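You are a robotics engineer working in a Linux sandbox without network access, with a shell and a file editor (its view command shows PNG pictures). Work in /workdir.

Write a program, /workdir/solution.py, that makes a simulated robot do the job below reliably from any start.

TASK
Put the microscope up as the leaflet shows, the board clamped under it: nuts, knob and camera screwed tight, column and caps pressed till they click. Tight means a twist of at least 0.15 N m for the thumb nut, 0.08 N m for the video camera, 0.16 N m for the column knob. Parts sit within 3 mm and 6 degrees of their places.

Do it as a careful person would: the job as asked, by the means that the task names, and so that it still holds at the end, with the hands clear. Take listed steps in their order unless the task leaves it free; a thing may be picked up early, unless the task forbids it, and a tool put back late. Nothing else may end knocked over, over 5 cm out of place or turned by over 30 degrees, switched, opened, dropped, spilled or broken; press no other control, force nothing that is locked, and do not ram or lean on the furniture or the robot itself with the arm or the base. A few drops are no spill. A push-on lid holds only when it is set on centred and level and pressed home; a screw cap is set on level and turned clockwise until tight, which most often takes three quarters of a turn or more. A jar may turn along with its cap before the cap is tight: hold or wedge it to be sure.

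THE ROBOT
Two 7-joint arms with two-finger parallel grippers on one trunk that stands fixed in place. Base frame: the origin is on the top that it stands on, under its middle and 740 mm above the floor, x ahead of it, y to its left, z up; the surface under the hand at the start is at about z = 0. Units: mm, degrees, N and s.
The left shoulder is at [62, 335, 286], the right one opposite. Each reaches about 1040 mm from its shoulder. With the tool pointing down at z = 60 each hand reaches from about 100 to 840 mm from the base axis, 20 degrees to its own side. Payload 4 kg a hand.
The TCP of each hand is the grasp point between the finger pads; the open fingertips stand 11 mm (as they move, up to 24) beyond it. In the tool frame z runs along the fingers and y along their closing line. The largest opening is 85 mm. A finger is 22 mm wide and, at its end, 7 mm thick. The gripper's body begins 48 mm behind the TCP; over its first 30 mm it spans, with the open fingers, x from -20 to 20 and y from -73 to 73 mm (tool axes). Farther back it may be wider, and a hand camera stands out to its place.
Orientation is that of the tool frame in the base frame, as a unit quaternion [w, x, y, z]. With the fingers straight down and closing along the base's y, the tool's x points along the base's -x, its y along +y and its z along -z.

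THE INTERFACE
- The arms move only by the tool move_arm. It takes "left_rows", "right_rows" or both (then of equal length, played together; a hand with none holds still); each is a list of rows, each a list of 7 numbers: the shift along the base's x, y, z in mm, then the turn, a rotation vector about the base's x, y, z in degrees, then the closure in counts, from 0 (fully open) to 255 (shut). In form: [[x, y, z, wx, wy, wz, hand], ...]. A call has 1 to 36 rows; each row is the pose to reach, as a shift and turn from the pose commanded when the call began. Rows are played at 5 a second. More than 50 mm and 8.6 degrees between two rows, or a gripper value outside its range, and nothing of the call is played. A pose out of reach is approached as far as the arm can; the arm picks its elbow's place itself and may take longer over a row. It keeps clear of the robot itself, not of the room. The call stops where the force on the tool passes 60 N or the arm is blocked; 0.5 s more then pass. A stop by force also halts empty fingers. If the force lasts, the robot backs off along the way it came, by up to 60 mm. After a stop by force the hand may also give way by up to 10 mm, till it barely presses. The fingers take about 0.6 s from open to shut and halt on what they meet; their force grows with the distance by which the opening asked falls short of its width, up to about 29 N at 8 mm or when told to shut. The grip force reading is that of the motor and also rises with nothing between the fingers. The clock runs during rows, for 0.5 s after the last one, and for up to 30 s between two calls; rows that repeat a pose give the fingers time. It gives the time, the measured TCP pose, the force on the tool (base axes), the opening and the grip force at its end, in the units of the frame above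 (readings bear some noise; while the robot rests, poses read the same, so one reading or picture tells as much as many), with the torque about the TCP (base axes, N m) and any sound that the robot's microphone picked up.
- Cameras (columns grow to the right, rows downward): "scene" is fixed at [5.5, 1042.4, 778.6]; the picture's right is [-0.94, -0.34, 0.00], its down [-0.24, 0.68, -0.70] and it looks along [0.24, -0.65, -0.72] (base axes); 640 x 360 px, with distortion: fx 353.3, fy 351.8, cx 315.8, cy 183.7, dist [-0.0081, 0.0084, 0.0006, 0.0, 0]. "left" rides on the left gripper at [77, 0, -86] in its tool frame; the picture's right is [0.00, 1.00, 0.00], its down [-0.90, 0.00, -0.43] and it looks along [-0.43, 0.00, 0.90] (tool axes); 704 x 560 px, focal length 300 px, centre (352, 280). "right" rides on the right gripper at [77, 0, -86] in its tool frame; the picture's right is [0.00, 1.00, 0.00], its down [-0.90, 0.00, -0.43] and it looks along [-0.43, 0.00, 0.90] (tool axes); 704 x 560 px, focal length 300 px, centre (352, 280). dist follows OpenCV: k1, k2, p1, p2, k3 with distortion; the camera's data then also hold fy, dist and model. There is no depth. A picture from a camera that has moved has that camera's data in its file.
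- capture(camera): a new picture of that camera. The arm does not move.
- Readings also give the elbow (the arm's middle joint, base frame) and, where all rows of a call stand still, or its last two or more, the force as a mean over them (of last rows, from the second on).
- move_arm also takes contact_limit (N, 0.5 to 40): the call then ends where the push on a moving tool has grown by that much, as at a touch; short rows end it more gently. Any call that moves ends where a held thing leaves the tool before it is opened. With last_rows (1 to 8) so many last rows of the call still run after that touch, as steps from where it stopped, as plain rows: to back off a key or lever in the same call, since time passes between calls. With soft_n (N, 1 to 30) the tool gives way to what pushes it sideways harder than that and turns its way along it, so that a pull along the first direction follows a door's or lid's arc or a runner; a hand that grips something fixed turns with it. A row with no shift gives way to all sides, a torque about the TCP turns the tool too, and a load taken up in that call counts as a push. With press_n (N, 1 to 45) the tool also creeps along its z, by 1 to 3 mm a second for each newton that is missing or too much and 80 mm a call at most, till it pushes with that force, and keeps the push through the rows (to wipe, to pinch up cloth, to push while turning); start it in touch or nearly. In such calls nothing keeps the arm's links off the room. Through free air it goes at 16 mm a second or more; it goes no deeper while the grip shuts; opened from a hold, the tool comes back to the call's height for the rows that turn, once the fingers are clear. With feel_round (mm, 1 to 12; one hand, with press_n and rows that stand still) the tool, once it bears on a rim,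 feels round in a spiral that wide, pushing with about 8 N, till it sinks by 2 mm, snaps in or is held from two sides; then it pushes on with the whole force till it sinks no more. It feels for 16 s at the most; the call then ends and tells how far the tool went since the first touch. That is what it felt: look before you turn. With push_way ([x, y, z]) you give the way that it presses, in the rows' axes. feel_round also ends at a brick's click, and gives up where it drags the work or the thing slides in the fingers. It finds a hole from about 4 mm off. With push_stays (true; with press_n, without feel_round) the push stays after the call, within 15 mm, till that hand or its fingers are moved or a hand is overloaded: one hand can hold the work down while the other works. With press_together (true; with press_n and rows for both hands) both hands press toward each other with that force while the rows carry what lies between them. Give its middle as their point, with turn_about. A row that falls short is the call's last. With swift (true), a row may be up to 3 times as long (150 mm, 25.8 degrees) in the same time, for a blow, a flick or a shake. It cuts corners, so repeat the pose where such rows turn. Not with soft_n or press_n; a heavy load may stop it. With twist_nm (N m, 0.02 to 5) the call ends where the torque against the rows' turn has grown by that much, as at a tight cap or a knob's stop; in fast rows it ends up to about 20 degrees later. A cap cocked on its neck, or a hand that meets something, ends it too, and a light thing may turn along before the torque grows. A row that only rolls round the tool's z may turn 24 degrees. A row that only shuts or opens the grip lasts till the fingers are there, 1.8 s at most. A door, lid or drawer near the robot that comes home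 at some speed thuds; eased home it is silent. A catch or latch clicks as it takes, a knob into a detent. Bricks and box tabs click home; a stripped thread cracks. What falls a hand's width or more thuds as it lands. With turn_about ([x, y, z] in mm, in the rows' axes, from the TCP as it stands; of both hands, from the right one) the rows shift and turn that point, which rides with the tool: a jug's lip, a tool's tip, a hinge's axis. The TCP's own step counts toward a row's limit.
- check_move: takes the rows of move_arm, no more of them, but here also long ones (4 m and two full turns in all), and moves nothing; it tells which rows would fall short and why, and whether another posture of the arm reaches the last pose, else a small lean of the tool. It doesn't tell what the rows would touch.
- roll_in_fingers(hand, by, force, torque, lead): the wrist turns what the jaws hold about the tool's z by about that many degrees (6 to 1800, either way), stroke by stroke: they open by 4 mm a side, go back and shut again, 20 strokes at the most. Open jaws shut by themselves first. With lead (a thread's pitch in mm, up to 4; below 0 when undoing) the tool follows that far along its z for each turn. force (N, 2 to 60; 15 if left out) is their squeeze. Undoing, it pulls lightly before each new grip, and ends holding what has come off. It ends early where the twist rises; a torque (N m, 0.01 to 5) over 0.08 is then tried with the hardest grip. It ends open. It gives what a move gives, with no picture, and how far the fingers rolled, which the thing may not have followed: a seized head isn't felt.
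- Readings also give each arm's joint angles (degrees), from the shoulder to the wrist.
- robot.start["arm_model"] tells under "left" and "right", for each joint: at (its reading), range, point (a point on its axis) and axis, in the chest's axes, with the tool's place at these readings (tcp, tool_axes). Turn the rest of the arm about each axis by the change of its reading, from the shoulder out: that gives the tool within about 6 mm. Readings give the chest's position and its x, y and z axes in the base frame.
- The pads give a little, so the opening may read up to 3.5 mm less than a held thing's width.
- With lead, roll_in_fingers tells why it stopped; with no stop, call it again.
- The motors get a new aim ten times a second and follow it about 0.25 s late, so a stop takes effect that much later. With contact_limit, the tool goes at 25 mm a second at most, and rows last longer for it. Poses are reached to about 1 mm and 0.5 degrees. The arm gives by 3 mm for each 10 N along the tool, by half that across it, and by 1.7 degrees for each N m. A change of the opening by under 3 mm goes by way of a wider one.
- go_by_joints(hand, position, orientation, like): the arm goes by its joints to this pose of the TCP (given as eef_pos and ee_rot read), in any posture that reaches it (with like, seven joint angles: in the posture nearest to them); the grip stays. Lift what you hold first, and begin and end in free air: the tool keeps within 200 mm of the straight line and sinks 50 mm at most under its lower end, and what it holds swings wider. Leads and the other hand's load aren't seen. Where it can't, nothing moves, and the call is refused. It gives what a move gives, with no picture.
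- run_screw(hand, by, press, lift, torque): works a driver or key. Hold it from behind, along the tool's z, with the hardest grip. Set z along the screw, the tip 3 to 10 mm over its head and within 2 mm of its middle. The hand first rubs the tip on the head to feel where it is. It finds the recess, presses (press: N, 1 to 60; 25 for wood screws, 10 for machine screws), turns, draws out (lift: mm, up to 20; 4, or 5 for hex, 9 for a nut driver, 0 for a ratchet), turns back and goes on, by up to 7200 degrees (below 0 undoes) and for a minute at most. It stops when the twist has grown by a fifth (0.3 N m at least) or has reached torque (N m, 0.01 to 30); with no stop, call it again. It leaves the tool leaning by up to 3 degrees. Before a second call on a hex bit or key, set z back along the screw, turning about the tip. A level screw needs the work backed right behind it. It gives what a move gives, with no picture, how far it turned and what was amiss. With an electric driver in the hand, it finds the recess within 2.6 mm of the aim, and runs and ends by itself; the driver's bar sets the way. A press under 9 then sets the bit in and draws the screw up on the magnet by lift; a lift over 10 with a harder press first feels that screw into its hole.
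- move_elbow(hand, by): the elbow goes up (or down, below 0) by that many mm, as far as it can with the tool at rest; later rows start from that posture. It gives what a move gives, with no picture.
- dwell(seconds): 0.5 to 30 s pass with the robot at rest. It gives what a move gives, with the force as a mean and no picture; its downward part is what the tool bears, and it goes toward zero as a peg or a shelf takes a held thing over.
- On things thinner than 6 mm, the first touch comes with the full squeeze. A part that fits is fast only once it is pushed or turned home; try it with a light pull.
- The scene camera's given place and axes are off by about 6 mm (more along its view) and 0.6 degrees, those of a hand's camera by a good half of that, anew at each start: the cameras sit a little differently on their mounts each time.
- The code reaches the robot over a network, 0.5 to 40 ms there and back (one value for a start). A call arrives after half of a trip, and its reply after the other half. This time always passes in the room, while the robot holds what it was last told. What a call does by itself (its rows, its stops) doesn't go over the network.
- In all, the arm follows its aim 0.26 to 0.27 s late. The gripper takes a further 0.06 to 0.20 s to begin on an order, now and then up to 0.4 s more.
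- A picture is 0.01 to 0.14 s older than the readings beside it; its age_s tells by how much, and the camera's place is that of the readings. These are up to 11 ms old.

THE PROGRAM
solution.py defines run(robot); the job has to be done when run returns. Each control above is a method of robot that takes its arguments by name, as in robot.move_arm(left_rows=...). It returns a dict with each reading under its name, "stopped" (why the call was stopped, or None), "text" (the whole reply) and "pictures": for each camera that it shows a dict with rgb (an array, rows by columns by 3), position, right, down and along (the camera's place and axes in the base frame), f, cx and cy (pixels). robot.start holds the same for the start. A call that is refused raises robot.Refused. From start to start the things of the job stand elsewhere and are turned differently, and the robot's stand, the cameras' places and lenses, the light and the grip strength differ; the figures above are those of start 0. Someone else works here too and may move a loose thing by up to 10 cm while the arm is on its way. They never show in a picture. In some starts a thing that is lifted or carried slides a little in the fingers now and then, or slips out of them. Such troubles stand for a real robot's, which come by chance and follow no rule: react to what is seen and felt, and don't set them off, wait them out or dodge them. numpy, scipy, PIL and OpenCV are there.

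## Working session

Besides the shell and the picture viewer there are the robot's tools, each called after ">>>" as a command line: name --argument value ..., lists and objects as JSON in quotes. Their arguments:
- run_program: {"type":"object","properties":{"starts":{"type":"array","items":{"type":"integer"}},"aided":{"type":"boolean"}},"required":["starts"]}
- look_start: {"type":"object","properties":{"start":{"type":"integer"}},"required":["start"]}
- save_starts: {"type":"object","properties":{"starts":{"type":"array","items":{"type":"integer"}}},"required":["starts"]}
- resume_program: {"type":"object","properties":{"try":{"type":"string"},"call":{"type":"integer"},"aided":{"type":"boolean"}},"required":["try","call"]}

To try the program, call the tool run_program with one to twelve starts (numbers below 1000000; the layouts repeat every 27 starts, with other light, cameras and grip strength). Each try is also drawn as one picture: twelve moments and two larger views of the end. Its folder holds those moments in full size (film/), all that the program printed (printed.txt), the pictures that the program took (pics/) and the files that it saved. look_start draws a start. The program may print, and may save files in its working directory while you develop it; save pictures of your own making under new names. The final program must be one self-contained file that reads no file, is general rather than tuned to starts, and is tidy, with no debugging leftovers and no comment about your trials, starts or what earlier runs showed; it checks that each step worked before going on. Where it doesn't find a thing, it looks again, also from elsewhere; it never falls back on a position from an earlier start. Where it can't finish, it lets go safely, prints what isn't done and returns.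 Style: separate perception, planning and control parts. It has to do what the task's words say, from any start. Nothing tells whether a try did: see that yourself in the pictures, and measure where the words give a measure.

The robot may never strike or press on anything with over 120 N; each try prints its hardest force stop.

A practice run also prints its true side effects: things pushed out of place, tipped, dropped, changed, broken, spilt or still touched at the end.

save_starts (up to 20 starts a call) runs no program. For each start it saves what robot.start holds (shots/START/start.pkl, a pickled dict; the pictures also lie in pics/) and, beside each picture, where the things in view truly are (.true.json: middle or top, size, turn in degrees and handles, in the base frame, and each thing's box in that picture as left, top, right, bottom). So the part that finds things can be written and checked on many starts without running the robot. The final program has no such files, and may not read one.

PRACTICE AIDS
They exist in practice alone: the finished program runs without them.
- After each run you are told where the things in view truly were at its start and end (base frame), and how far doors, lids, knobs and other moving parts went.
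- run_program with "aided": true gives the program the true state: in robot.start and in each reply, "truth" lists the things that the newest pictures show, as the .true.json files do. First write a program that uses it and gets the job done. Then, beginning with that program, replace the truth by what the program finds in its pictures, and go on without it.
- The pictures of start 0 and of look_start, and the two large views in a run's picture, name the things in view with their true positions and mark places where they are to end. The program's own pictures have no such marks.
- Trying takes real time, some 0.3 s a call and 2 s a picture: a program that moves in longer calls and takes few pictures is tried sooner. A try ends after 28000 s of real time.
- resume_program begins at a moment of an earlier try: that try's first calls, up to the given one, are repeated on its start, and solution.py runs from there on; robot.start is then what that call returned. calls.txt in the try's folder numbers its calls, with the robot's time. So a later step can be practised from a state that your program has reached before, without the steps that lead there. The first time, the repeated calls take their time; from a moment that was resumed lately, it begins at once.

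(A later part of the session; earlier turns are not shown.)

>>> run_program --starts '[14,15,16,17,18,19,20,21,22,23,25,26]'

```text
start 14: the program crashed; ended at 3 s after 2 calls; force stops 0; side effects: none; picture: runs/017_start14/film.png
truly, at the start (base frame, mm): microscope foot middle [255.0, 145.0, 20.0], turned 170.0 degrees; stage plate middle [288.0, 323.0, 6.0], turned 51.0 degrees; logic board middle [151.0, 465.0, 15.0], turned -102.0 degrees; column spacer middle [544.0, 466.0, 12.0], turned 45.0 degrees; board clamp middle [147.0, 345.0, 5.0], turned 103.0 degrees; column spacer middle [415.0, 54.0, 12.0], turned 109.0 degrees; ring light middle [277.0, -22.0, 12.0], turned -99.0 degrees; lens arm middle [204.0, -140.0, 15.0], turned -86.0 degrees; zoom lens middle [84.0, -88.0, 38.0], turned -61.0 degrees; screen bracket middle [408.0, -51.0, 10.0], turned -99.0 degrees; small screen middle [477.0, -210.0, 55.0], turned -90.0 degrees; side lamp middle [591.0, -160.0, 8.0], turned -25.0 degrees; side lamp middle [302.0, -259.0, 9.0], turned -110.0 degrees; thumb nut middle [436.0, 159.0, 7.0], turned -125.0 degrees; dimmer cap middle [476.0, 71.0, 8.0], turned 95.0 degrees; thumb nut middle [338.0, 476.0, 7.0], turned -70.0 degrees
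truly, at the end (base frame, mm): microscope foot middle [255.0, 145.0, 20.0], turned 170.0 degrees; stage plate middle [288.0, 323.0, 6.0], turned 51.0 degrees; logic board middle [151.0, 465.0, 15.0], turned -102.0 degrees; column spacer middle [544.0, 466.0, 12.0], turned 45.0 degrees; board clamp middle [147.0, 345.0, 5.0], turned 103.0 degrees; column spacer middle [415.0, 54.0, 12.0], turned 109.0 degrees; ring light middle [277.0, -22.0, 12.0], turned -99.0 degrees; lens arm middle [204.0, -140.0, 15.0], turned -86.0 degrees; zoom lens middle [84.0, -88.0, 38.0], turned -61.0 degrees; screen bracket middle [408.0, -51.0, 10.0], turned -99.0 degrees; small screen middle [477.0, -210.0, 55.0], turned -90.0 degrees; side lamp middle [591.0, -160.0, 8.0], turned -25.0 degrees; side lamp middle [302.0, -259.0, 9.0], turned -110.0 degrees; thumb nut middle [436.0, 159.0, 7.0], turned -125.0 degrees; dimmer cap middle [476.0, 71.0, 8.0], turned 95.0 degrees; thumb nut middle [338.0, 476.0, 7.0], turned -70.0 degrees
Traceback (most recent call last):
  File "solution.py", line 1691, in run
    park(arms['left'])
    ~~~~^^^^^^^^^^^^^^
  File "solution.py", line 1689, in park
    o=Obstacles(room,a.hand,arms[OTHER[a.hand]].joints)
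  File "solution.py", line 1221, in __init__
    points = room.points(without)
             ^^^^^^^^^^^
AttributeError: 'Room0' object has no attribute 'points'

start 15: the program crashed; ended at 2 s after 2 calls; force stops 0; side effects: none; picture: runs/017_start15/film.png
truly, at the start (base frame, mm): microscope foot middle [242.0, 350.0, 20.0], turned -64.0 degrees; stage plate middle [445.0, 716.0, 6.0], turned 8.0 degrees; logic board middle [243.0, 541.0, 15.0], turned -71.0 degrees; board clamp middle [269.0, 640.0, 5.0], turned 1.0 degrees; column spacer middle [454.0, 325.0, 12.0], turned 39.0 degrees; board clamp middle [128.0, 509.0, 5.0], turned -104.0 degrees; column spacer middle [259.0, 695.0, 12.0], turned -175.0 degrees; ring light middle [158.0, 61.0, 12.0], turned 178.0 degrees; lens arm middle [161.0, -66.0, 15.0], turned 67.0 degrees; zoom lens middle [184.0, 174.0, 38.0], turned 59.0 degrees; screen bracket middle [371.0, 113.0, 10.0], turned -90.0 degrees; small screen middle [454.0, 29.0, 55.0], turned -88.0 degrees; side lamp middle [440.0, 413.0, 8.0], turned 58.0 degrees; side lamp middle [292.0, 163.0, 9.0], turned -95.0 degrees; thumb nut middle [100.0, 618.0, 7.0], turned -50.0 degrees; dimmer cap middle [392.0, 315.0, 8.0], turned 150.0 degrees
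truly, at the end (base frame, mm): microscope foot middle [242.0, 350.0, 20.0], turned -64.0 degrees; stage plate middle [445.0, 716.0, 6.0], turned 8.0 degrees; logic board middle [243.0, 541.0, 15.0], turned -71.0 degrees; board clamp middle [269.0, 640.0, 5.0], turned 1.0 degrees; column spacer middle [454.0, 325.0, 12.0], turned 39.0 degrees; board clamp middle [128.0, 509.0, 5.0], turned -104.0 degrees; column spacer middle [259.0, 695.0, 12.0], turned -175.0 degrees; ring light middle [158.0, 61.0, 12.0], turned 178.0 degrees; lens arm middle [161.0, -66.0, 15.0], turned 67.0 degrees; zoom lens middle [184.0, 174.0, 38.0], turned 59.0 degrees; screen bracket middle [371.0, 113.0, 10.0], turned -90.0 degrees; small screen middle [454.0, 29.0, 55.0], turned -88.0 degrees; side lamp middle [440.0, 413.0, 8.0], turned 58.0 degrees; side lamp middle [292.0, 163.0, 9.0], turned -95.0 degrees; thumb nut middle [100.0, 618.0, 7.0], turned -50.0 degrees; dimmer cap middle [392.0, 315.0, 8.0], turned 150.0 degrees
Traceback (most recent call last):
  File "solution.py", line 1691, in run
    park(arms['left'])
    ~~~~^^^^^^^^^^^^^^
  File "solution.py", line 1689, in park
    o=Obstacles(room,a.hand,arms[OTHER[a.hand]].joints)
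  File "solution.py", line 1221, in __init__
    points = room.points(without)
             ^^^^^^^^^^^
AttributeError: 'Room0' object has no attribute 'points'

start 16: the program crashed; ended at 3 s after 2 calls; force stops 0; side effects: none; picture: runs/017_start16/film.png
truly, at the start (base frame, mm): microscope foot middle [250.0, -191.0, 20.0], turned -176.0 degrees; stage plate middle [131.0, 54.0, 6.0], turned -136.0 degrees; logic board middle [310.0, 159.0, 15.0], turned -109.0 degrees; board clamp middle [275.0, 71.0, 5.0], turned 164.0 degrees; column spacer middle [503.0, 159.0, 12.0], turned 4.0 degrees; board clamp middle [544.0, 246.0, 5.0], turned -57.0 degrees; column spacer middle [313.0, 237.0, 12.0], turned -27.0 degrees; ring light middle [251.0, -556.0, 12.0], turned -84.0 degrees; lens arm middle [329.0, -437.0, 15.0], turned 163.0 degrees; zoom lens middle [514.0, -394.0, 38.0], turned 157.0 degrees; screen bracket middle [95.0, -168.0, 10.0], turned -94.0 degrees; small screen middle [427.0, -460.0, 55.0], turned -90.0 degrees; side lamp middle [229.0, -358.0, 9.0], turned 171.0 degrees; side lamp middle [406.0, -187.0, 8.0], turned 26.0 degrees; thumb nut middle [189.0, -44.0, 7.0], turned 146.0 degrees; dimmer cap middle [391.0, -41.0, 8.0], turned 80.0 degrees
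truly, at the end (base frame, mm): microscope foot middle [250.0, -191.0, 20.0], turned -176.0 degrees; stage plate middle [131.0, 54.0, 6.0], turned -136.0 degrees; logic board middle [310.0, 159.0, 15.0], turned -109.0 degrees; board clamp middle [275.0, 71.0, 5.0], turned 164.0 degrees; column spacer middle [503.0, 159.0, 12.0], turned 4.0 degrees; board clamp middle [544.0, 246.0, 5.0], turned -57.0 degrees; column spacer middle [313.0, 237.0, 12.0], turned -27.0 degrees; ring light middle [251.0, -556.0, 12.0], turned -84.0 degrees; lens arm middle [329.0, -437.0, 15.0], turned 163.0 degrees; zoom lens middle [514.0, -394.0, 38.0], turned 157.0 degrees; screen bracket middle [95.0, -168.0, 10.0], turned -94.0 degrees; small screen middle [427.0, -460.0, 55.0], turned -90.0 degrees; side lamp middle [229.0, -358.0, 9.0], turned 171.0 degrees; side lamp middle [406.0, -187.0, 8.0], turned 26.0 degrees; thumb nut middle [189.0, -44.0, 7.0], turned 146.0 degrees; dimmer cap middle [391.0, -41.0, 8.0], turned 80.0 degrees
Traceback (most recent call last):
  File "solution.py", line 1691, in run
    park(arms['left'])
    ~~~~^^^^^^^^^^^^^^
  File "solution.py", line 1689, in park
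    o=Obstacles(room,a.hand,arms[OTHER[a.hand]].joints)
  File "solution.py", line 1221, in __init__
    points = room.points(without)
             ^^^^^^^^^^^
AttributeError: 'Room0' object has no attribute 'points'

start 17: the program crashed; ended at 2 s after 2 calls; force stops 0; side effects: none; picture: runs/017_start17/film.png
truly, at the start (base frame, mm): microscope foot middle [364.0, -135.0, 20.0], turned -179.0 degrees; stage plate middle [380.0, 34.0, 6.0], turned 106.0 degrees; logic board middle [297.0, 190.0, 15.0], turned -58.0 degrees; board clamp middle [216.0, -277.0, 5.0], turned 101.0 degrees; column spacer middle [479.0, 252.0, 12.0], turned -67.0 degrees; board clamp middle [359.0, -261.0, 5.0], turned -74.0 degrees; column spacer middle [203.0, -128.0, 12.0], turned -43.0 degrees; ring light middle [287.0, -379.0, 12.0], turned 77.0 degrees; lens arm middle [307.0, -476.0, 15.0], turned -93.0 degrees; zoom lens middle [297.0, -289.0, 38.0], turned -32.0 degrees; screen bracket middle [285.0, -566.0, 10.0], turned -171.0 degrees; small screen middle [467.0, -518.0, 55.0], turned -91.0 degrees; side lamp middle [511.0, -439.0, 10.0], turned 104.0 degrees; side lamp middle [149.0, -400.0, 8.0], turned -94.0 degrees; thumb nut middle [531.0, 144.0, 7.0], turned 60.0 degrees; dimmer cap middle [281.0, 82.0, 8.0], turned 56.0 degrees
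truly, at the end (base frame, mm): microscope foot middle [364.0, -135.0, 20.0], turned -179.0 degrees; stage plate middle [380.0, 34.0, 6.0], turned 106.0 degrees; logic board middle [297.0, 190.0, 15.0], turned -58.0 degrees; board clamp middle [216.0, -277.0, 5.0], turned 101.0 degrees; column spacer middle [479.0, 252.0, 12.0], turned -67.0 degrees; board clamp middle [359.0, -261.0, 5.0], turned -74.0 degrees; column spacer middle [203.0, -128.0, 12.0], turned -43.0 degrees; ring light middle [287.0, -379.0, 12.0], turned 77.0 degrees; lens arm middle [307.0, -476.0, 15.0], turned -93.0 degrees; zoom lens middle [297.0, -289.0, 38.0], turned -32.0 degrees; screen bracket middle [285.0, -566.0, 10.0], turned -171.0 degrees; small screen middle [467.0, -518.0, 55.0], turned -91.0 degrees; side lamp middle [511.0, -439.0, 10.0], turned 104.0 degrees; side lamp middle [149.0, -400.0, 8.0], turned -94.0 degrees; thumb nut middle [531.0, 144.0, 7.0], turned 60.0 degrees; dimmer cap middle [281.0, 82.0, 8.0], turned 56.0 degrees
Traceback (most recent call last):
  File "solution.py", line 1691, in run
    park(arms['left'])
    ~~~~^^^^^^^^^^^^^^
  File "solution.py", line 1689, in park
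    o=Obstacles(room,a.hand,arms[OTHER[a.hand]].joints)
  File "solution.py", line 1221, in __init__
    points = room.points(without)
             ^^^^^^^^^^^
AttributeError: 'Room0' object has no attribute 'points'

start 18: the program crashed; ended at 1 s after 1 calls; force stops 0; side effects: none; picture: runs/017_start18/film.png
truly, at the start (base frame, mm): microscope foot middle [307.0, 235.0, 20.0], turned -91.0 degrees; stage plate middle [450.0, 306.0, 6.0], turned -68.0 degrees; logic board middle [316.0, 547.0, 15.0], turned -114.0 degrees; board clamp middle [189.0, 492.0, 5.0], turned 134.0 degrees; column spacer middle [546.0, 551.0, 12.0], turned -34.0 degrees; board clamp middle [117.0, 410.0, 5.0], turned 71.0 degrees; column spacer middle [458.0, 632.0, 12.0], turned -180.0 degrees; ring light middle [128.0, 100.0, 12.0], turned -86.0 degrees; lens arm middle [122.0, -62.0, 15.0], turned -124.0 degrees; zoom lens middle [119.0, -225.0, 38.0], turned 179.0 degrees; screen bracket middle [357.0, 44.0, 10.0], turned -70.0 degrees; small screen middle [471.0, -118.0, 55.0], turned -90.0 degrees; side lamp middle [435.0, 31.0, 8.0], turned -154.0 degrees; side lamp middle [460.0, 142.0, 8.0], turned 44.0 degrees; thumb nut middle [165.0, 275.0, 7.0], turned -112.0 degrees; dimmer cap middle [154.0, 339.0, 8.0], turned -157.0 degrees
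truly, at the end (base frame, mm): microscope foot middle [307.0, 235.0, 20.0], turned -91.0 degrees; stage plate middle [450.0, 306.0, 6.0], turned -68.0 degrees; logic board middle [316.0, 547.0, 15.0], turned -114.0 degrees; board clamp middle [189.0, 492.0, 5.0], turned 134.0 degrees; column spacer middle [546.0, 551.0, 12.0], turned -34.0 degrees; board clamp middle [117.0, 410.0, 5.0], turned 71.0 degrees; column spacer middle [458.0, 632.0, 12.0], turned -180.0 degrees; ring light middle [128.0, 100.0, 12.0], turned -86.0 degrees; lens arm middle [122.0, -62.0, 15.0], turned -124.0 degrees; zoom lens middle [119.0, -225.0, 38.0], turned 179.0 degrees; screen bracket middle [357.0, 44.0, 10.0], turned -70.0 degrees; small screen middle [471.0, -118.0, 55.0], turned -90.0 degrees; side lamp middle [435.0, 31.0, 8.0], turned -154.0 degrees; side lamp middle [460.0, 142.0, 8.0], turned 44.0 degrees; thumb nut middle [165.0, 275.0, 7.0], turned -112.0 degrees; dimmer cap middle [154.0, 339.0, 8.0], turned -157.0 degrees
Traceback (most recent call last):
  File "solution.py", line 1691, in run
    park(arms['left'])
    ~~~~^^^^^^^^^^^^^^
  File "solution.py", line 1689, in park
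    o=Obstacles(room,a.hand,arms[OTHER[a.hand]].joints)
  File "solution.py", line 1221, in __init__
    points = room.points(without)
             ^^^^^^^^^^^
AttributeError: 'Room0' object has no attribute 'points'

start 19: the program crashed; ended at 3 s after 2 calls; force stops 0; side effects: none; picture: runs/017_start19/film.png
truly, at the start (base frame, mm): microscope foot middle [332.0, -155.0, 20.0], turned -40.0 degrees; stage plate middle [154.0, -228.0, 6.0], turned -163.0 degrees; logic board middle [146.0, 56.0, 15.0], turned -48.0 degrees; board clamp middle [129.0, -69.0, 5.0], turned -45.0 degrees; column spacer middle [294.0, 219.0, 12.0], turned -127.0 degrees; board clamp middle [354.0, 244.0, 5.0], turned 98.0 degrees; column spacer middle [38.0, 244.0, 12.0], turned -55.0 degrees; ring light middle [473.0, -308.0, 12.0], turned -62.0 degrees; lens arm middle [508.0, -524.0, 15.0], turned 57.0 degrees; zoom lens middle [608.0, -430.0, 38.0], turned -11.0 degrees; screen bracket middle [637.0, -366.0, 10.0], turned 139.0 degrees; small screen middle [694.0, -243.0, 55.0], turned -44.0 degrees; side lamp middle [492.0, -60.0, 9.0], turned -90.0 degrees; side lamp middle [545.0, -210.0, 8.0], turned 42.0 degrees; thumb nut middle [276.0, 53.0, 7.0], turned -72.0 degrees; dimmer cap middle [147.0, 174.0, 8.0], turned -53.0 degrees
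truly, at the end (base frame, mm): microscope foot middle [332.0, -155.0, 20.0], turned -40.0 degrees; stage plate middle [154.0, -228.0, 6.0], turned -163.0 degrees; logic board middle [146.0, 56.0, 15.0], turned -48.0 degrees; board clamp middle [129.0, -69.0, 5.0], turned -45.0 degrees; column spacer middle [294.0, 219.0, 12.0], turned -127.0 degrees; board clamp middle [354.0, 244.0, 5.0], turned 98.0 degrees; column spacer middle [38.0, 244.0, 12.0], turned -55.0 degrees; ring light middle [473.0, -308.0, 12.0], turned -62.0 degrees; lens arm middle [508.0, -524.0, 15.0], turned 57.0 degrees; zoom lens middle [608.0, -430.0, 38.0], turned -11.0 degrees; screen bracket middle [637.0, -366.0, 10.0], turned 139.0 degrees; small screen middle [694.0, -243.0, 55.0], turned -44.0 degrees; side lamp middle [492.0, -60.0, 9.0], turned -90.0 degrees; side lamp middle [545.0, -210.0, 8.0], turned 42.0 degrees; thumb nut middle [276.0, 53.0, 7.0], turned -72.0 degrees; dimmer cap middle [147.0, 174.0, 8.0], turned -53.0 degrees
Traceback (most recent call last):
  File "solution.py", line 1691, in run
    park(arms['left'])
    ~~~~^^^^^^^^^^^^^^
  File "solution.py", line 1689, in park
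    o=Obstacles(room,a.hand,arms[OTHER[a.hand]].joints)
  File "solution.py", line 1221, in __init__
    points = room.points(without)
             ^^^^^^^^^^^
AttributeError: 'Room0' object has no attribute 'points'

start 20: the program crashed; ended at 2 s after 2 calls; force stops 0; side effects: none; picture: runs/017_start20/film.png
truly, at the start (base frame, mm): microscope foot middle [226.0, 230.0, 20.0], turned 105.0 degrees; stage plate middle [146.0, 422.0, 6.0], turned 86.0 degrees; logic board middle [174.0, 569.0, 15.0], turned -78.0 degrees; board clamp middle [303.0, 660.0, 5.0], turned -55.0 degrees; column spacer middle [395.0, 645.0, 12.0], turned -23.0 degrees; board clamp middle [383.0, 348.0, 5.0], turned -155.0 degrees; column spacer middle [278.0, 558.0, 12.0], turned 60.0 degrees; ring light middle [173.0, 21.0, 12.0], turned -61.0 degrees; lens arm middle [161.0, -110.0, 15.0], turned 81.0 degrees; zoom lens middle [320.0, -154.0, 38.0], turned 26.0 degrees; screen bracket middle [387.0, 50.0, 10.0], turned -93.0 degrees; small screen middle [468.0, -82.0, 55.0], turned -85.0 degrees; side lamp middle [597.0, -72.0, 9.0], turned -122.0 degrees; side lamp middle [449.0, 258.0, 8.0], turned -166.0 degrees; thumb nut middle [305.0, 415.0, 7.0], turned -70.0 degrees; dimmer cap middle [238.0, 432.0, 8.0], turned -160.0 degrees
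truly, at the end (base frame, mm): microscope foot middle [226.0, 230.0, 20.0], turned 105.0 degrees; stage plate middle [146.0, 422.0, 6.0], turned 86.0 degrees; logic board middle [174.0, 569.0, 15.0], turned -78.0 degrees; board clamp middle [303.0, 660.0, 5.0], turned -55.0 degrees; column spacer middle [395.0, 645.0, 12.0], turned -23.0 degrees; board clamp middle [383.0, 348.0, 5.0], turned -155.0 degrees; column spacer middle [278.0, 558.0, 12.0], turned 60.0 degrees; ring light middle [173.0, 21.0, 12.0], turned -61.0 degrees; lens arm middle [161.0, -110.0, 15.0], turned 81.0 degrees; zoom lens middle [320.0, -154.0, 38.0], turned 26.0 degrees; screen bracket middle [387.0, 50.0, 10.0], turned -93.0 degrees; small screen middle [468.0, -82.0, 55.0], turned -85.0 degrees; side lamp middle [597.0, -72.0, 9.0], turned -122.0 degrees; side lamp middle [449.0, 258.0, 8.0], turned -166.0 degrees; thumb nut middle [305.0, 415.0, 7.0], turned -70.0 degrees; dimmer cap middle [238.0, 432.0, 8.0], turned -160.0 degrees
Traceback (most recent call last):
  File "solution.py", line 1691, in run
    park(arms['left'])
    ~~~~^^^^^^^^^^^^^^
  File "solution.py", line 1689, in park
    o=Obstacles(room,a.hand,arms[OTHER[a.hand]].joints)
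  File "solution.py", line 1221, in __init__
    points = room.points(without)
             ^^^^^^^^^^^
AttributeError: 'Room0' object has no attribute 'points'

start 21: the program crashed; ended at 2 s after 2 calls; force stops 0; side effects: none; picture: runs/017_start21/film.png
truly, at the start (base frame, mm): microscope foot middle [264.0, -166.0, 20.0], turned -68.0 degrees; stage plate middle [66.0, -62.0, 6.0], turned 43.0 degrees; logic board middle [104.0, 87.0, 15.0], turned -42.0 degrees; board clamp middle [34.0, -158.0, 5.0], turned 159.0 degrees; column spacer middle [215.0, 91.0, 12.0], turned -67.0 degrees; board clamp middle [251.0, 269.0, 5.0], turned -91.0 degrees; column spacer middle [1.0, 193.0, 12.0], turned 92.0 degrees; ring light middle [428.0, -20.0, 12.0], turned -157.0 degrees; lens arm middle [676.0, -403.0, 15.0], turned 137.0 degrees; zoom lens middle [555.0, -419.0, 38.0], turned 105.0 degrees; screen bracket middle [626.0, -335.0, 10.0], turned -135.0 degrees; small screen middle [698.0, -236.0, 55.0], turned -45.0 degrees; side lamp middle [776.0, -189.0, 8.0], turned -81.0 degrees; side lamp middle [360.0, -411.0, 8.0], turned -92.0 degrees; thumb nut middle [121.0, 168.0, 7.0], turned 18.0 degrees; dimmer cap middle [-13.0, 104.0, 8.0], turned -160.0 degrees
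truly, at the end (base frame, mm): microscope foot middle [264.0, -166.0, 20.0], turned -68.0 degrees; stage plate middle [66.0, -62.0, 6.0], turned 43.0 degrees; logic board middle [104.0, 87.0, 15.0], turned -42.0 degrees; board clamp middle [34.0, -158.0, 5.0], turned 159.0 degrees; column spacer middle [215.0, 91.0, 12.0], turned -67.0 degrees; board clamp middle [251.0, 269.0, 5.0], turned -91.0 degrees; column spacer middle [1.0, 193.0, 12.0], turned 92.0 degrees; ring light middle [428.0, -20.0, 12.0], turned -157.0 degrees; lens arm middle [676.0, -403.0, 15.0], turned 137.0 degrees; zoom lens middle [555.0, -419.0, 38.0], turned 105.0 degrees; screen bracket middle [626.0, -335.0, 10.0], turned -135.0 degrees; small screen middle [698.0, -236.0, 55.0], turned -45.0 degrees; side lamp middle [776.0, -189.0, 8.0], turned -81.0 degrees; side lamp middle [360.0, -411.0, 8.0], turned -92.0 degrees; thumb nut middle [121.0, 168.0, 7.0], turned 18.0 degrees; dimmer cap middle [-13.0, 104.0, 8.0], turned -160.0 degrees
Traceback (most recent call last):
  File "solution.py", line 1691, in run
    park(arms['left'])
    ~~~~^^^^^^^^^^^^^^
  File "solution.py", line 1689, in park
    o=Obstacles(room,a.hand,arms[OTHER[a.hand]].joints)
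  File "solution.py", line 1221, in __init__
    points = room.points(without)
             ^^^^^^^^^^^
AttributeError: 'Room0' object has no attribute 'points'

start 22: the program crashed; ended at 2 s after 2 calls; force stops 0; side effects: none; picture: runs/017_start22/film.png
truly, at the start (base frame, mm): microscope foot middle [358.0, -146.0, 20.0], turned -88.0 degrees; stage plate middle [117.0, -24.0, 6.0], turned 91.0 degrees; logic board middle [193.0, 129.0, 15.0], turned -72.0 degrees; board clamp middle [246.0, -154.0, 5.0], turned -113.0 degrees; column spacer middle [519.0, 168.0, 12.0], turned 90.0 degrees; board clamp middle [313.0, 6.0, 5.0], turned -104.0 degrees; column spacer middle [278.0, 169.0, 12.0], turned 42.0 degrees; ring light middle [288.0, -362.0, 12.0], turned -25.0 degrees; lens arm middle [187.0, -552.0, 15.0], turned -101.0 degrees; zoom lens middle [314.0, -580.0, 38.0], turned 138.0 degrees; screen bracket middle [186.0, -218.0, 10.0], turned 75.0 degrees; small screen middle [477.0, -510.0, 55.0], turned -90.0 degrees; side lamp middle [492.0, -93.0, 8.0], turned 14.0 degrees; side lamp middle [663.0, -477.0, 9.0], turned -84.0 degrees; thumb nut middle [235.0, 226.0, 7.0], turned 18.0 degrees; dimmer cap middle [534.0, 97.0, 8.0], turned 141.0 degrees
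truly, at the end (base frame, mm): microscope foot middle [358.0, -146.0, 20.0], turned -88.0 degrees; stage plate middle [117.0, -24.0, 6.0], turned 91.0 degrees; logic board middle [193.0, 129.0, 15.0], turned -72.0 degrees; board clamp middle [246.0, -154.0, 5.0], turned -113.0 degrees; column spacer middle [519.0, 168.0, 12.0], turned 90.0 degrees; board clamp middle [313.0, 6.0, 5.0], turned -104.0 degrees; column spacer middle [278.0, 169.0, 12.0], turned 42.0 degrees; ring light middle [288.0, -362.0, 12.0], turned -25.0 degrees; lens arm middle [187.0, -552.0, 15.0], turned -101.0 degrees; zoom lens middle [314.0, -580.0, 38.0], turned 138.0 degrees; screen bracket middle [186.0, -218.0, 10.0], turned 75.0 degrees; small screen middle [477.0, -510.0, 55.0], turned -90.0 degrees; side lamp middle [492.0, -93.0, 8.0], turned 14.0 degrees; side lamp middle [663.0, -477.0, 9.0], turned -84.0 degrees; thumb nut middle [235.0, 226.0, 7.0], turned 18.0 degrees; dimmer cap middle [534.0, 97.0, 8.0], turned 141.0 degrees
Traceback (most recent call last):
  File "solution.py", line 1691, in run
    park(arms['left'])
    ~~~~^^^^^^^^^^^^^^
  File "solution.py", line 1689, in park
    o=Obstacles(room,a.hand,arms[OTHER[a.hand]].joints)
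  File "solution.py", line 1221, in __init__
    points = room.points(without)
             ^^^^^^^^^^^
AttributeError: 'Room0' object has no attribute 'points'

start 23: the program crashed; ended at 3 s after 2 calls; force stops 0; side effects: none; picture: runs/017_start23/film.png
truly, at the start (base frame, mm): microscope foot middle [251.0, 432.0, 20.0], turned -169.0 degrees; stage plate middle [179.0, 608.0, 6.0], turned 79.0 degrees; logic board middle [270.0, 702.0, 15.0], turned -95.0 degrees; board clamp middle [249.0, 904.0, 5.0], turned -166.0 degrees; column spacer middle [167.0, 747.0, 12.0], turned 159.0 degrees; board clamp middle [353.0, 899.0, 5.0], turned -119.0 degrees; column spacer middle [53.0, 797.0, 12.0], turned -74.0 degrees; ring light middle [180.0, 280.0, 12.0], turned -92.0 degrees; lens arm middle [250.0, 192.0, 15.0], turned -90.0 degrees; zoom lens middle [231.0, 124.0, 38.0], turned 176.0 degrees; screen bracket middle [337.0, 226.0, 10.0], turned -88.0 degrees; small screen middle [416.0, 152.0, 55.0], turned -93.0 degrees; side lamp middle [66.0, 165.0, 9.0], turned 71.0 degrees; side lamp middle [431.0, 503.0, 8.0], turned 50.0 degrees; thumb nut middle [388.0, 605.0, 7.0], turned -74.0 degrees; dimmer cap middle [3.0, 638.0, 8.0], turned -167.0 degrees
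truly, at the end (base frame, mm): microscope foot middle [251.0, 432.0, 20.0], turned -169.0 degrees; stage plate middle [179.0, 608.0, 6.0], turned 79.0 degrees; logic board middle [270.0, 702.0, 15.0], turned -95.0 degrees; board clamp middle [249.0, 904.0, 5.0], turned -166.0 degrees; column spacer middle [167.0, 747.0, 12.0], turned 159.0 degrees; board clamp middle [353.0, 899.0, 5.0], turned -119.0 degrees; column spacer middle [53.0, 797.0, 12.0], turned -74.0 degrees; ring light middle [180.0, 280.0, 12.0], turned -92.0 degrees; lens arm middle [250.0, 192.0, 15.0], turned -90.0 degrees; zoom lens middle [231.0, 124.0, 38.0], turned 176.0 degrees; screen bracket middle [337.0, 226.0, 10.0], turned -88.0 degrees; small screen middle [416.0, 152.0, 55.0], turned -93.0 degrees; side lamp middle [66.0, 165.0, 9.0], turned 71.0 degrees; side lamp middle [431.0, 503.0, 8.0], turned 50.0 degrees; thumb nut middle [388.0, 605.0, 7.0], turned -74.0 degrees; dimmer cap middle [3.0, 638.0, 8.0], turned -167.0 degrees
Traceback (most recent call last):
  File "solution.py", line 1691, in run
    park(arms['left'])
    ~~~~^^^^^^^^^^^^^^
  File "solution.py", line 1689, in park
    o=Obstacles(room,a.hand,arms[OTHER[a.hand]].joints)
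  File "solution.py", line 1221, in __init__
    points = room.points(without)
             ^^^^^^^^^^^
AttributeError: 'Room0' object has no attribute 'points'

start 25: the program crashed; ended at 2 s after 2 calls; force stops 0; side effects: none; picture: runs/017_start25/film.png
truly, at the start (base frame, mm): microscope foot middle [220.0, -41.0, 20.0], turned 6.0 degrees; stage plate middle [140.0, 100.0, 6.0], turned 0.0 degrees; logic board middle [253.0, 159.0, 15.0], turned -111.0 degrees; board clamp middle [357.0, -190.0, 5.0], turned 34.0 degrees; column spacer middle [276.0, 269.0, 12.0], turned -57.0 degrees; column spacer middle [431.0, 304.0, 12.0], turned -102.0 degrees; ring light middle [269.0, -210.0, 12.0], turned 14.0 degrees; lens arm middle [235.0, -496.0, 15.0], turned 164.0 degrees; zoom lens middle [189.0, -340.0, 38.0], turned -163.0 degrees; screen bracket middle [403.0, -65.0, 10.0], turned -141.0 degrees; small screen middle [477.0, -410.0, 55.0], turned -90.0 degrees; side lamp middle [348.0, -383.0, 8.0], turned -15.0 degrees; side lamp middle [611.0, -361.0, 9.0], turned -119.0 degrees; thumb nut middle [486.0, 271.0, 7.0], turned 135.0 degrees; dimmer cap middle [162.0, 349.0, 8.0], turned 46.0 degrees; thumb nut middle [333.0, 217.0, 7.0], turned -126.0 degrees
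truly, at the end (base frame, mm): microscope foot middle [220.0, -41.0, 20.0], turned 6.0 degrees; stage plate middle [140.0, 100.0, 6.0], turned 0.0 degrees; logic board middle [253.0, 159.0, 15.0], turned -111.0 degrees; board clamp middle [357.0, -190.0, 5.0], turned 34.0 degrees; column spacer middle [276.0, 269.0, 12.0], turned -57.0 degrees; column spacer middle [431.0, 304.0, 12.0], turned -102.0 degrees; ring light middle [269.0, -210.0, 12.0], turned 14.0 degrees; lens arm middle [235.0, -496.0, 15.0], turned 164.0 degrees; zoom lens middle [189.0, -340.0, 38.0], turned -163.0 degrees; screen bracket middle [403.0, -65.0, 10.0], turned -141.0 degrees; small screen middle [477.0, -410.0, 55.0], turned -90.0 degrees; side lamp middle [348.0, -383.0, 8.0], turned -15.0 degrees; side lamp middle [611.0, -361.0, 9.0], turned -119.0 degrees; thumb nut middle [486.0, 271.0, 7.0], turned 135.0 degrees; dimmer cap middle [162.0, 349.0, 8.0], turned 46.0 degrees; thumb nut middle [333.0, 217.0, 7.0], turned -126.0 degrees
Traceback (most recent call last):
  File "solution.py", line 1691, in run
    park(arms['left'])
    ~~~~^^^^^^^^^^^^^^
  File "solution.py", line 1689, in park
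    o=Obstacles(room,a.hand,arms[OTHER[a.hand]].joints)
  File "solution.py", line 1221, in __init__
    points = room.points(without)
             ^^^^^^^^^^^
AttributeError: 'Room0' object has no attribute 'points'

start 26: the program crashed; ended at 3 s after 2 calls; force stops 0; side effects: none; picture: runs/017_start26/film.png
truly, at the start (base frame, mm): microscope foot middle [173.0, 128.0, 20.0], turned 164.0 degrees; stage plate middle [175.0, 306.0, 6.0], turned 94.0 degrees; logic board middle [231.0, 495.0, 15.0], turned -112.0 degrees; board clamp middle [388.0, 107.0, 5.0], turned 3.0 degrees; column spacer middle [413.0, 439.0, 12.0], turned -113.0 degrees; board clamp middle [492.0, 468.0, 5.0], turned -98.0 degrees; column spacer middle [206.0, 409.0, 12.0], turned 56.0 degrees; ring light middle [592.0, -172.0, 12.0], turned 114.0 degrees; lens arm middle [181.0, -207.0, 15.0], turned -169.0 degrees; zoom lens middle [291.0, -298.0, 38.0], turned 130.0 degrees; screen bracket middle [318.0, -11.0, 10.0], turned -4.0 degrees; small screen middle [452.0, -179.0, 55.0], turned -90.0 degrees; side lamp middle [265.0, -107.0, 8.0], turned 9.0 degrees; side lamp middle [285.0, -204.0, 8.0], turned -18.0 degrees; thumb nut middle [321.0, 209.0, 7.0], turned -24.0 degrees; dimmer cap middle [356.0, 160.0, 8.0], turned 65.0 degrees
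truly, at the end (base frame, mm): microscope foot middle [173.0, 128.0, 20.0], turned 164.0 degrees; stage plate middle [175.0, 306.0, 6.0], turned 94.0 degrees; logic board middle [231.0, 495.0, 15.0], turned -112.0 degrees; board clamp middle [388.0, 107.0, 5.0], turned 3.0 degrees; column spacer middle [413.0, 439.0, 12.0], turned -113.0 degrees; board clamp middle [492.0, 468.0, 5.0], turned -98.0 degrees; column spacer middle [206.0, 409.0, 12.0], turned 56.0 degrees; ring light middle [592.0, -172.0, 12.0], turned 114.0 degrees; lens arm middle [181.0, -207.0, 15.0], turned -169.0 degrees; zoom lens middle [291.0, -298.0, 38.0], turned 130.0 degrees; screen bracket middle [318.0, -11.0, 10.0], turned -4.0 degrees; small screen middle [452.0, -179.0, 55.0], turned -90.0 degrees; side lamp middle [265.0, -107.0, 8.0], turned 9.0 degrees; side lamp middle [285.0, -204.0, 8.0], turned -18.0 degrees; thumb nut middle [321.0, 209.0, 7.0], turned -24.0 degrees; dimmer cap middle [356.0, 160.0, 8.0], turned 65.0 degrees
Traceback (most recent call last):
  File "solution.py", line 1691, in run
    park(arms['left'])
    ~~~~^^^^^^^^^^^^^^
  File "solution.py", line 1689, in park
    o=Obstacles(room,a.hand,arms[OTHER[a.hand]].joints)
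  File "solution.py", line 1221, in __init__
    points = room.points(without)
             ^^^^^^^^^^^
AttributeError: 'Room0' object has no attribute 'points'
```

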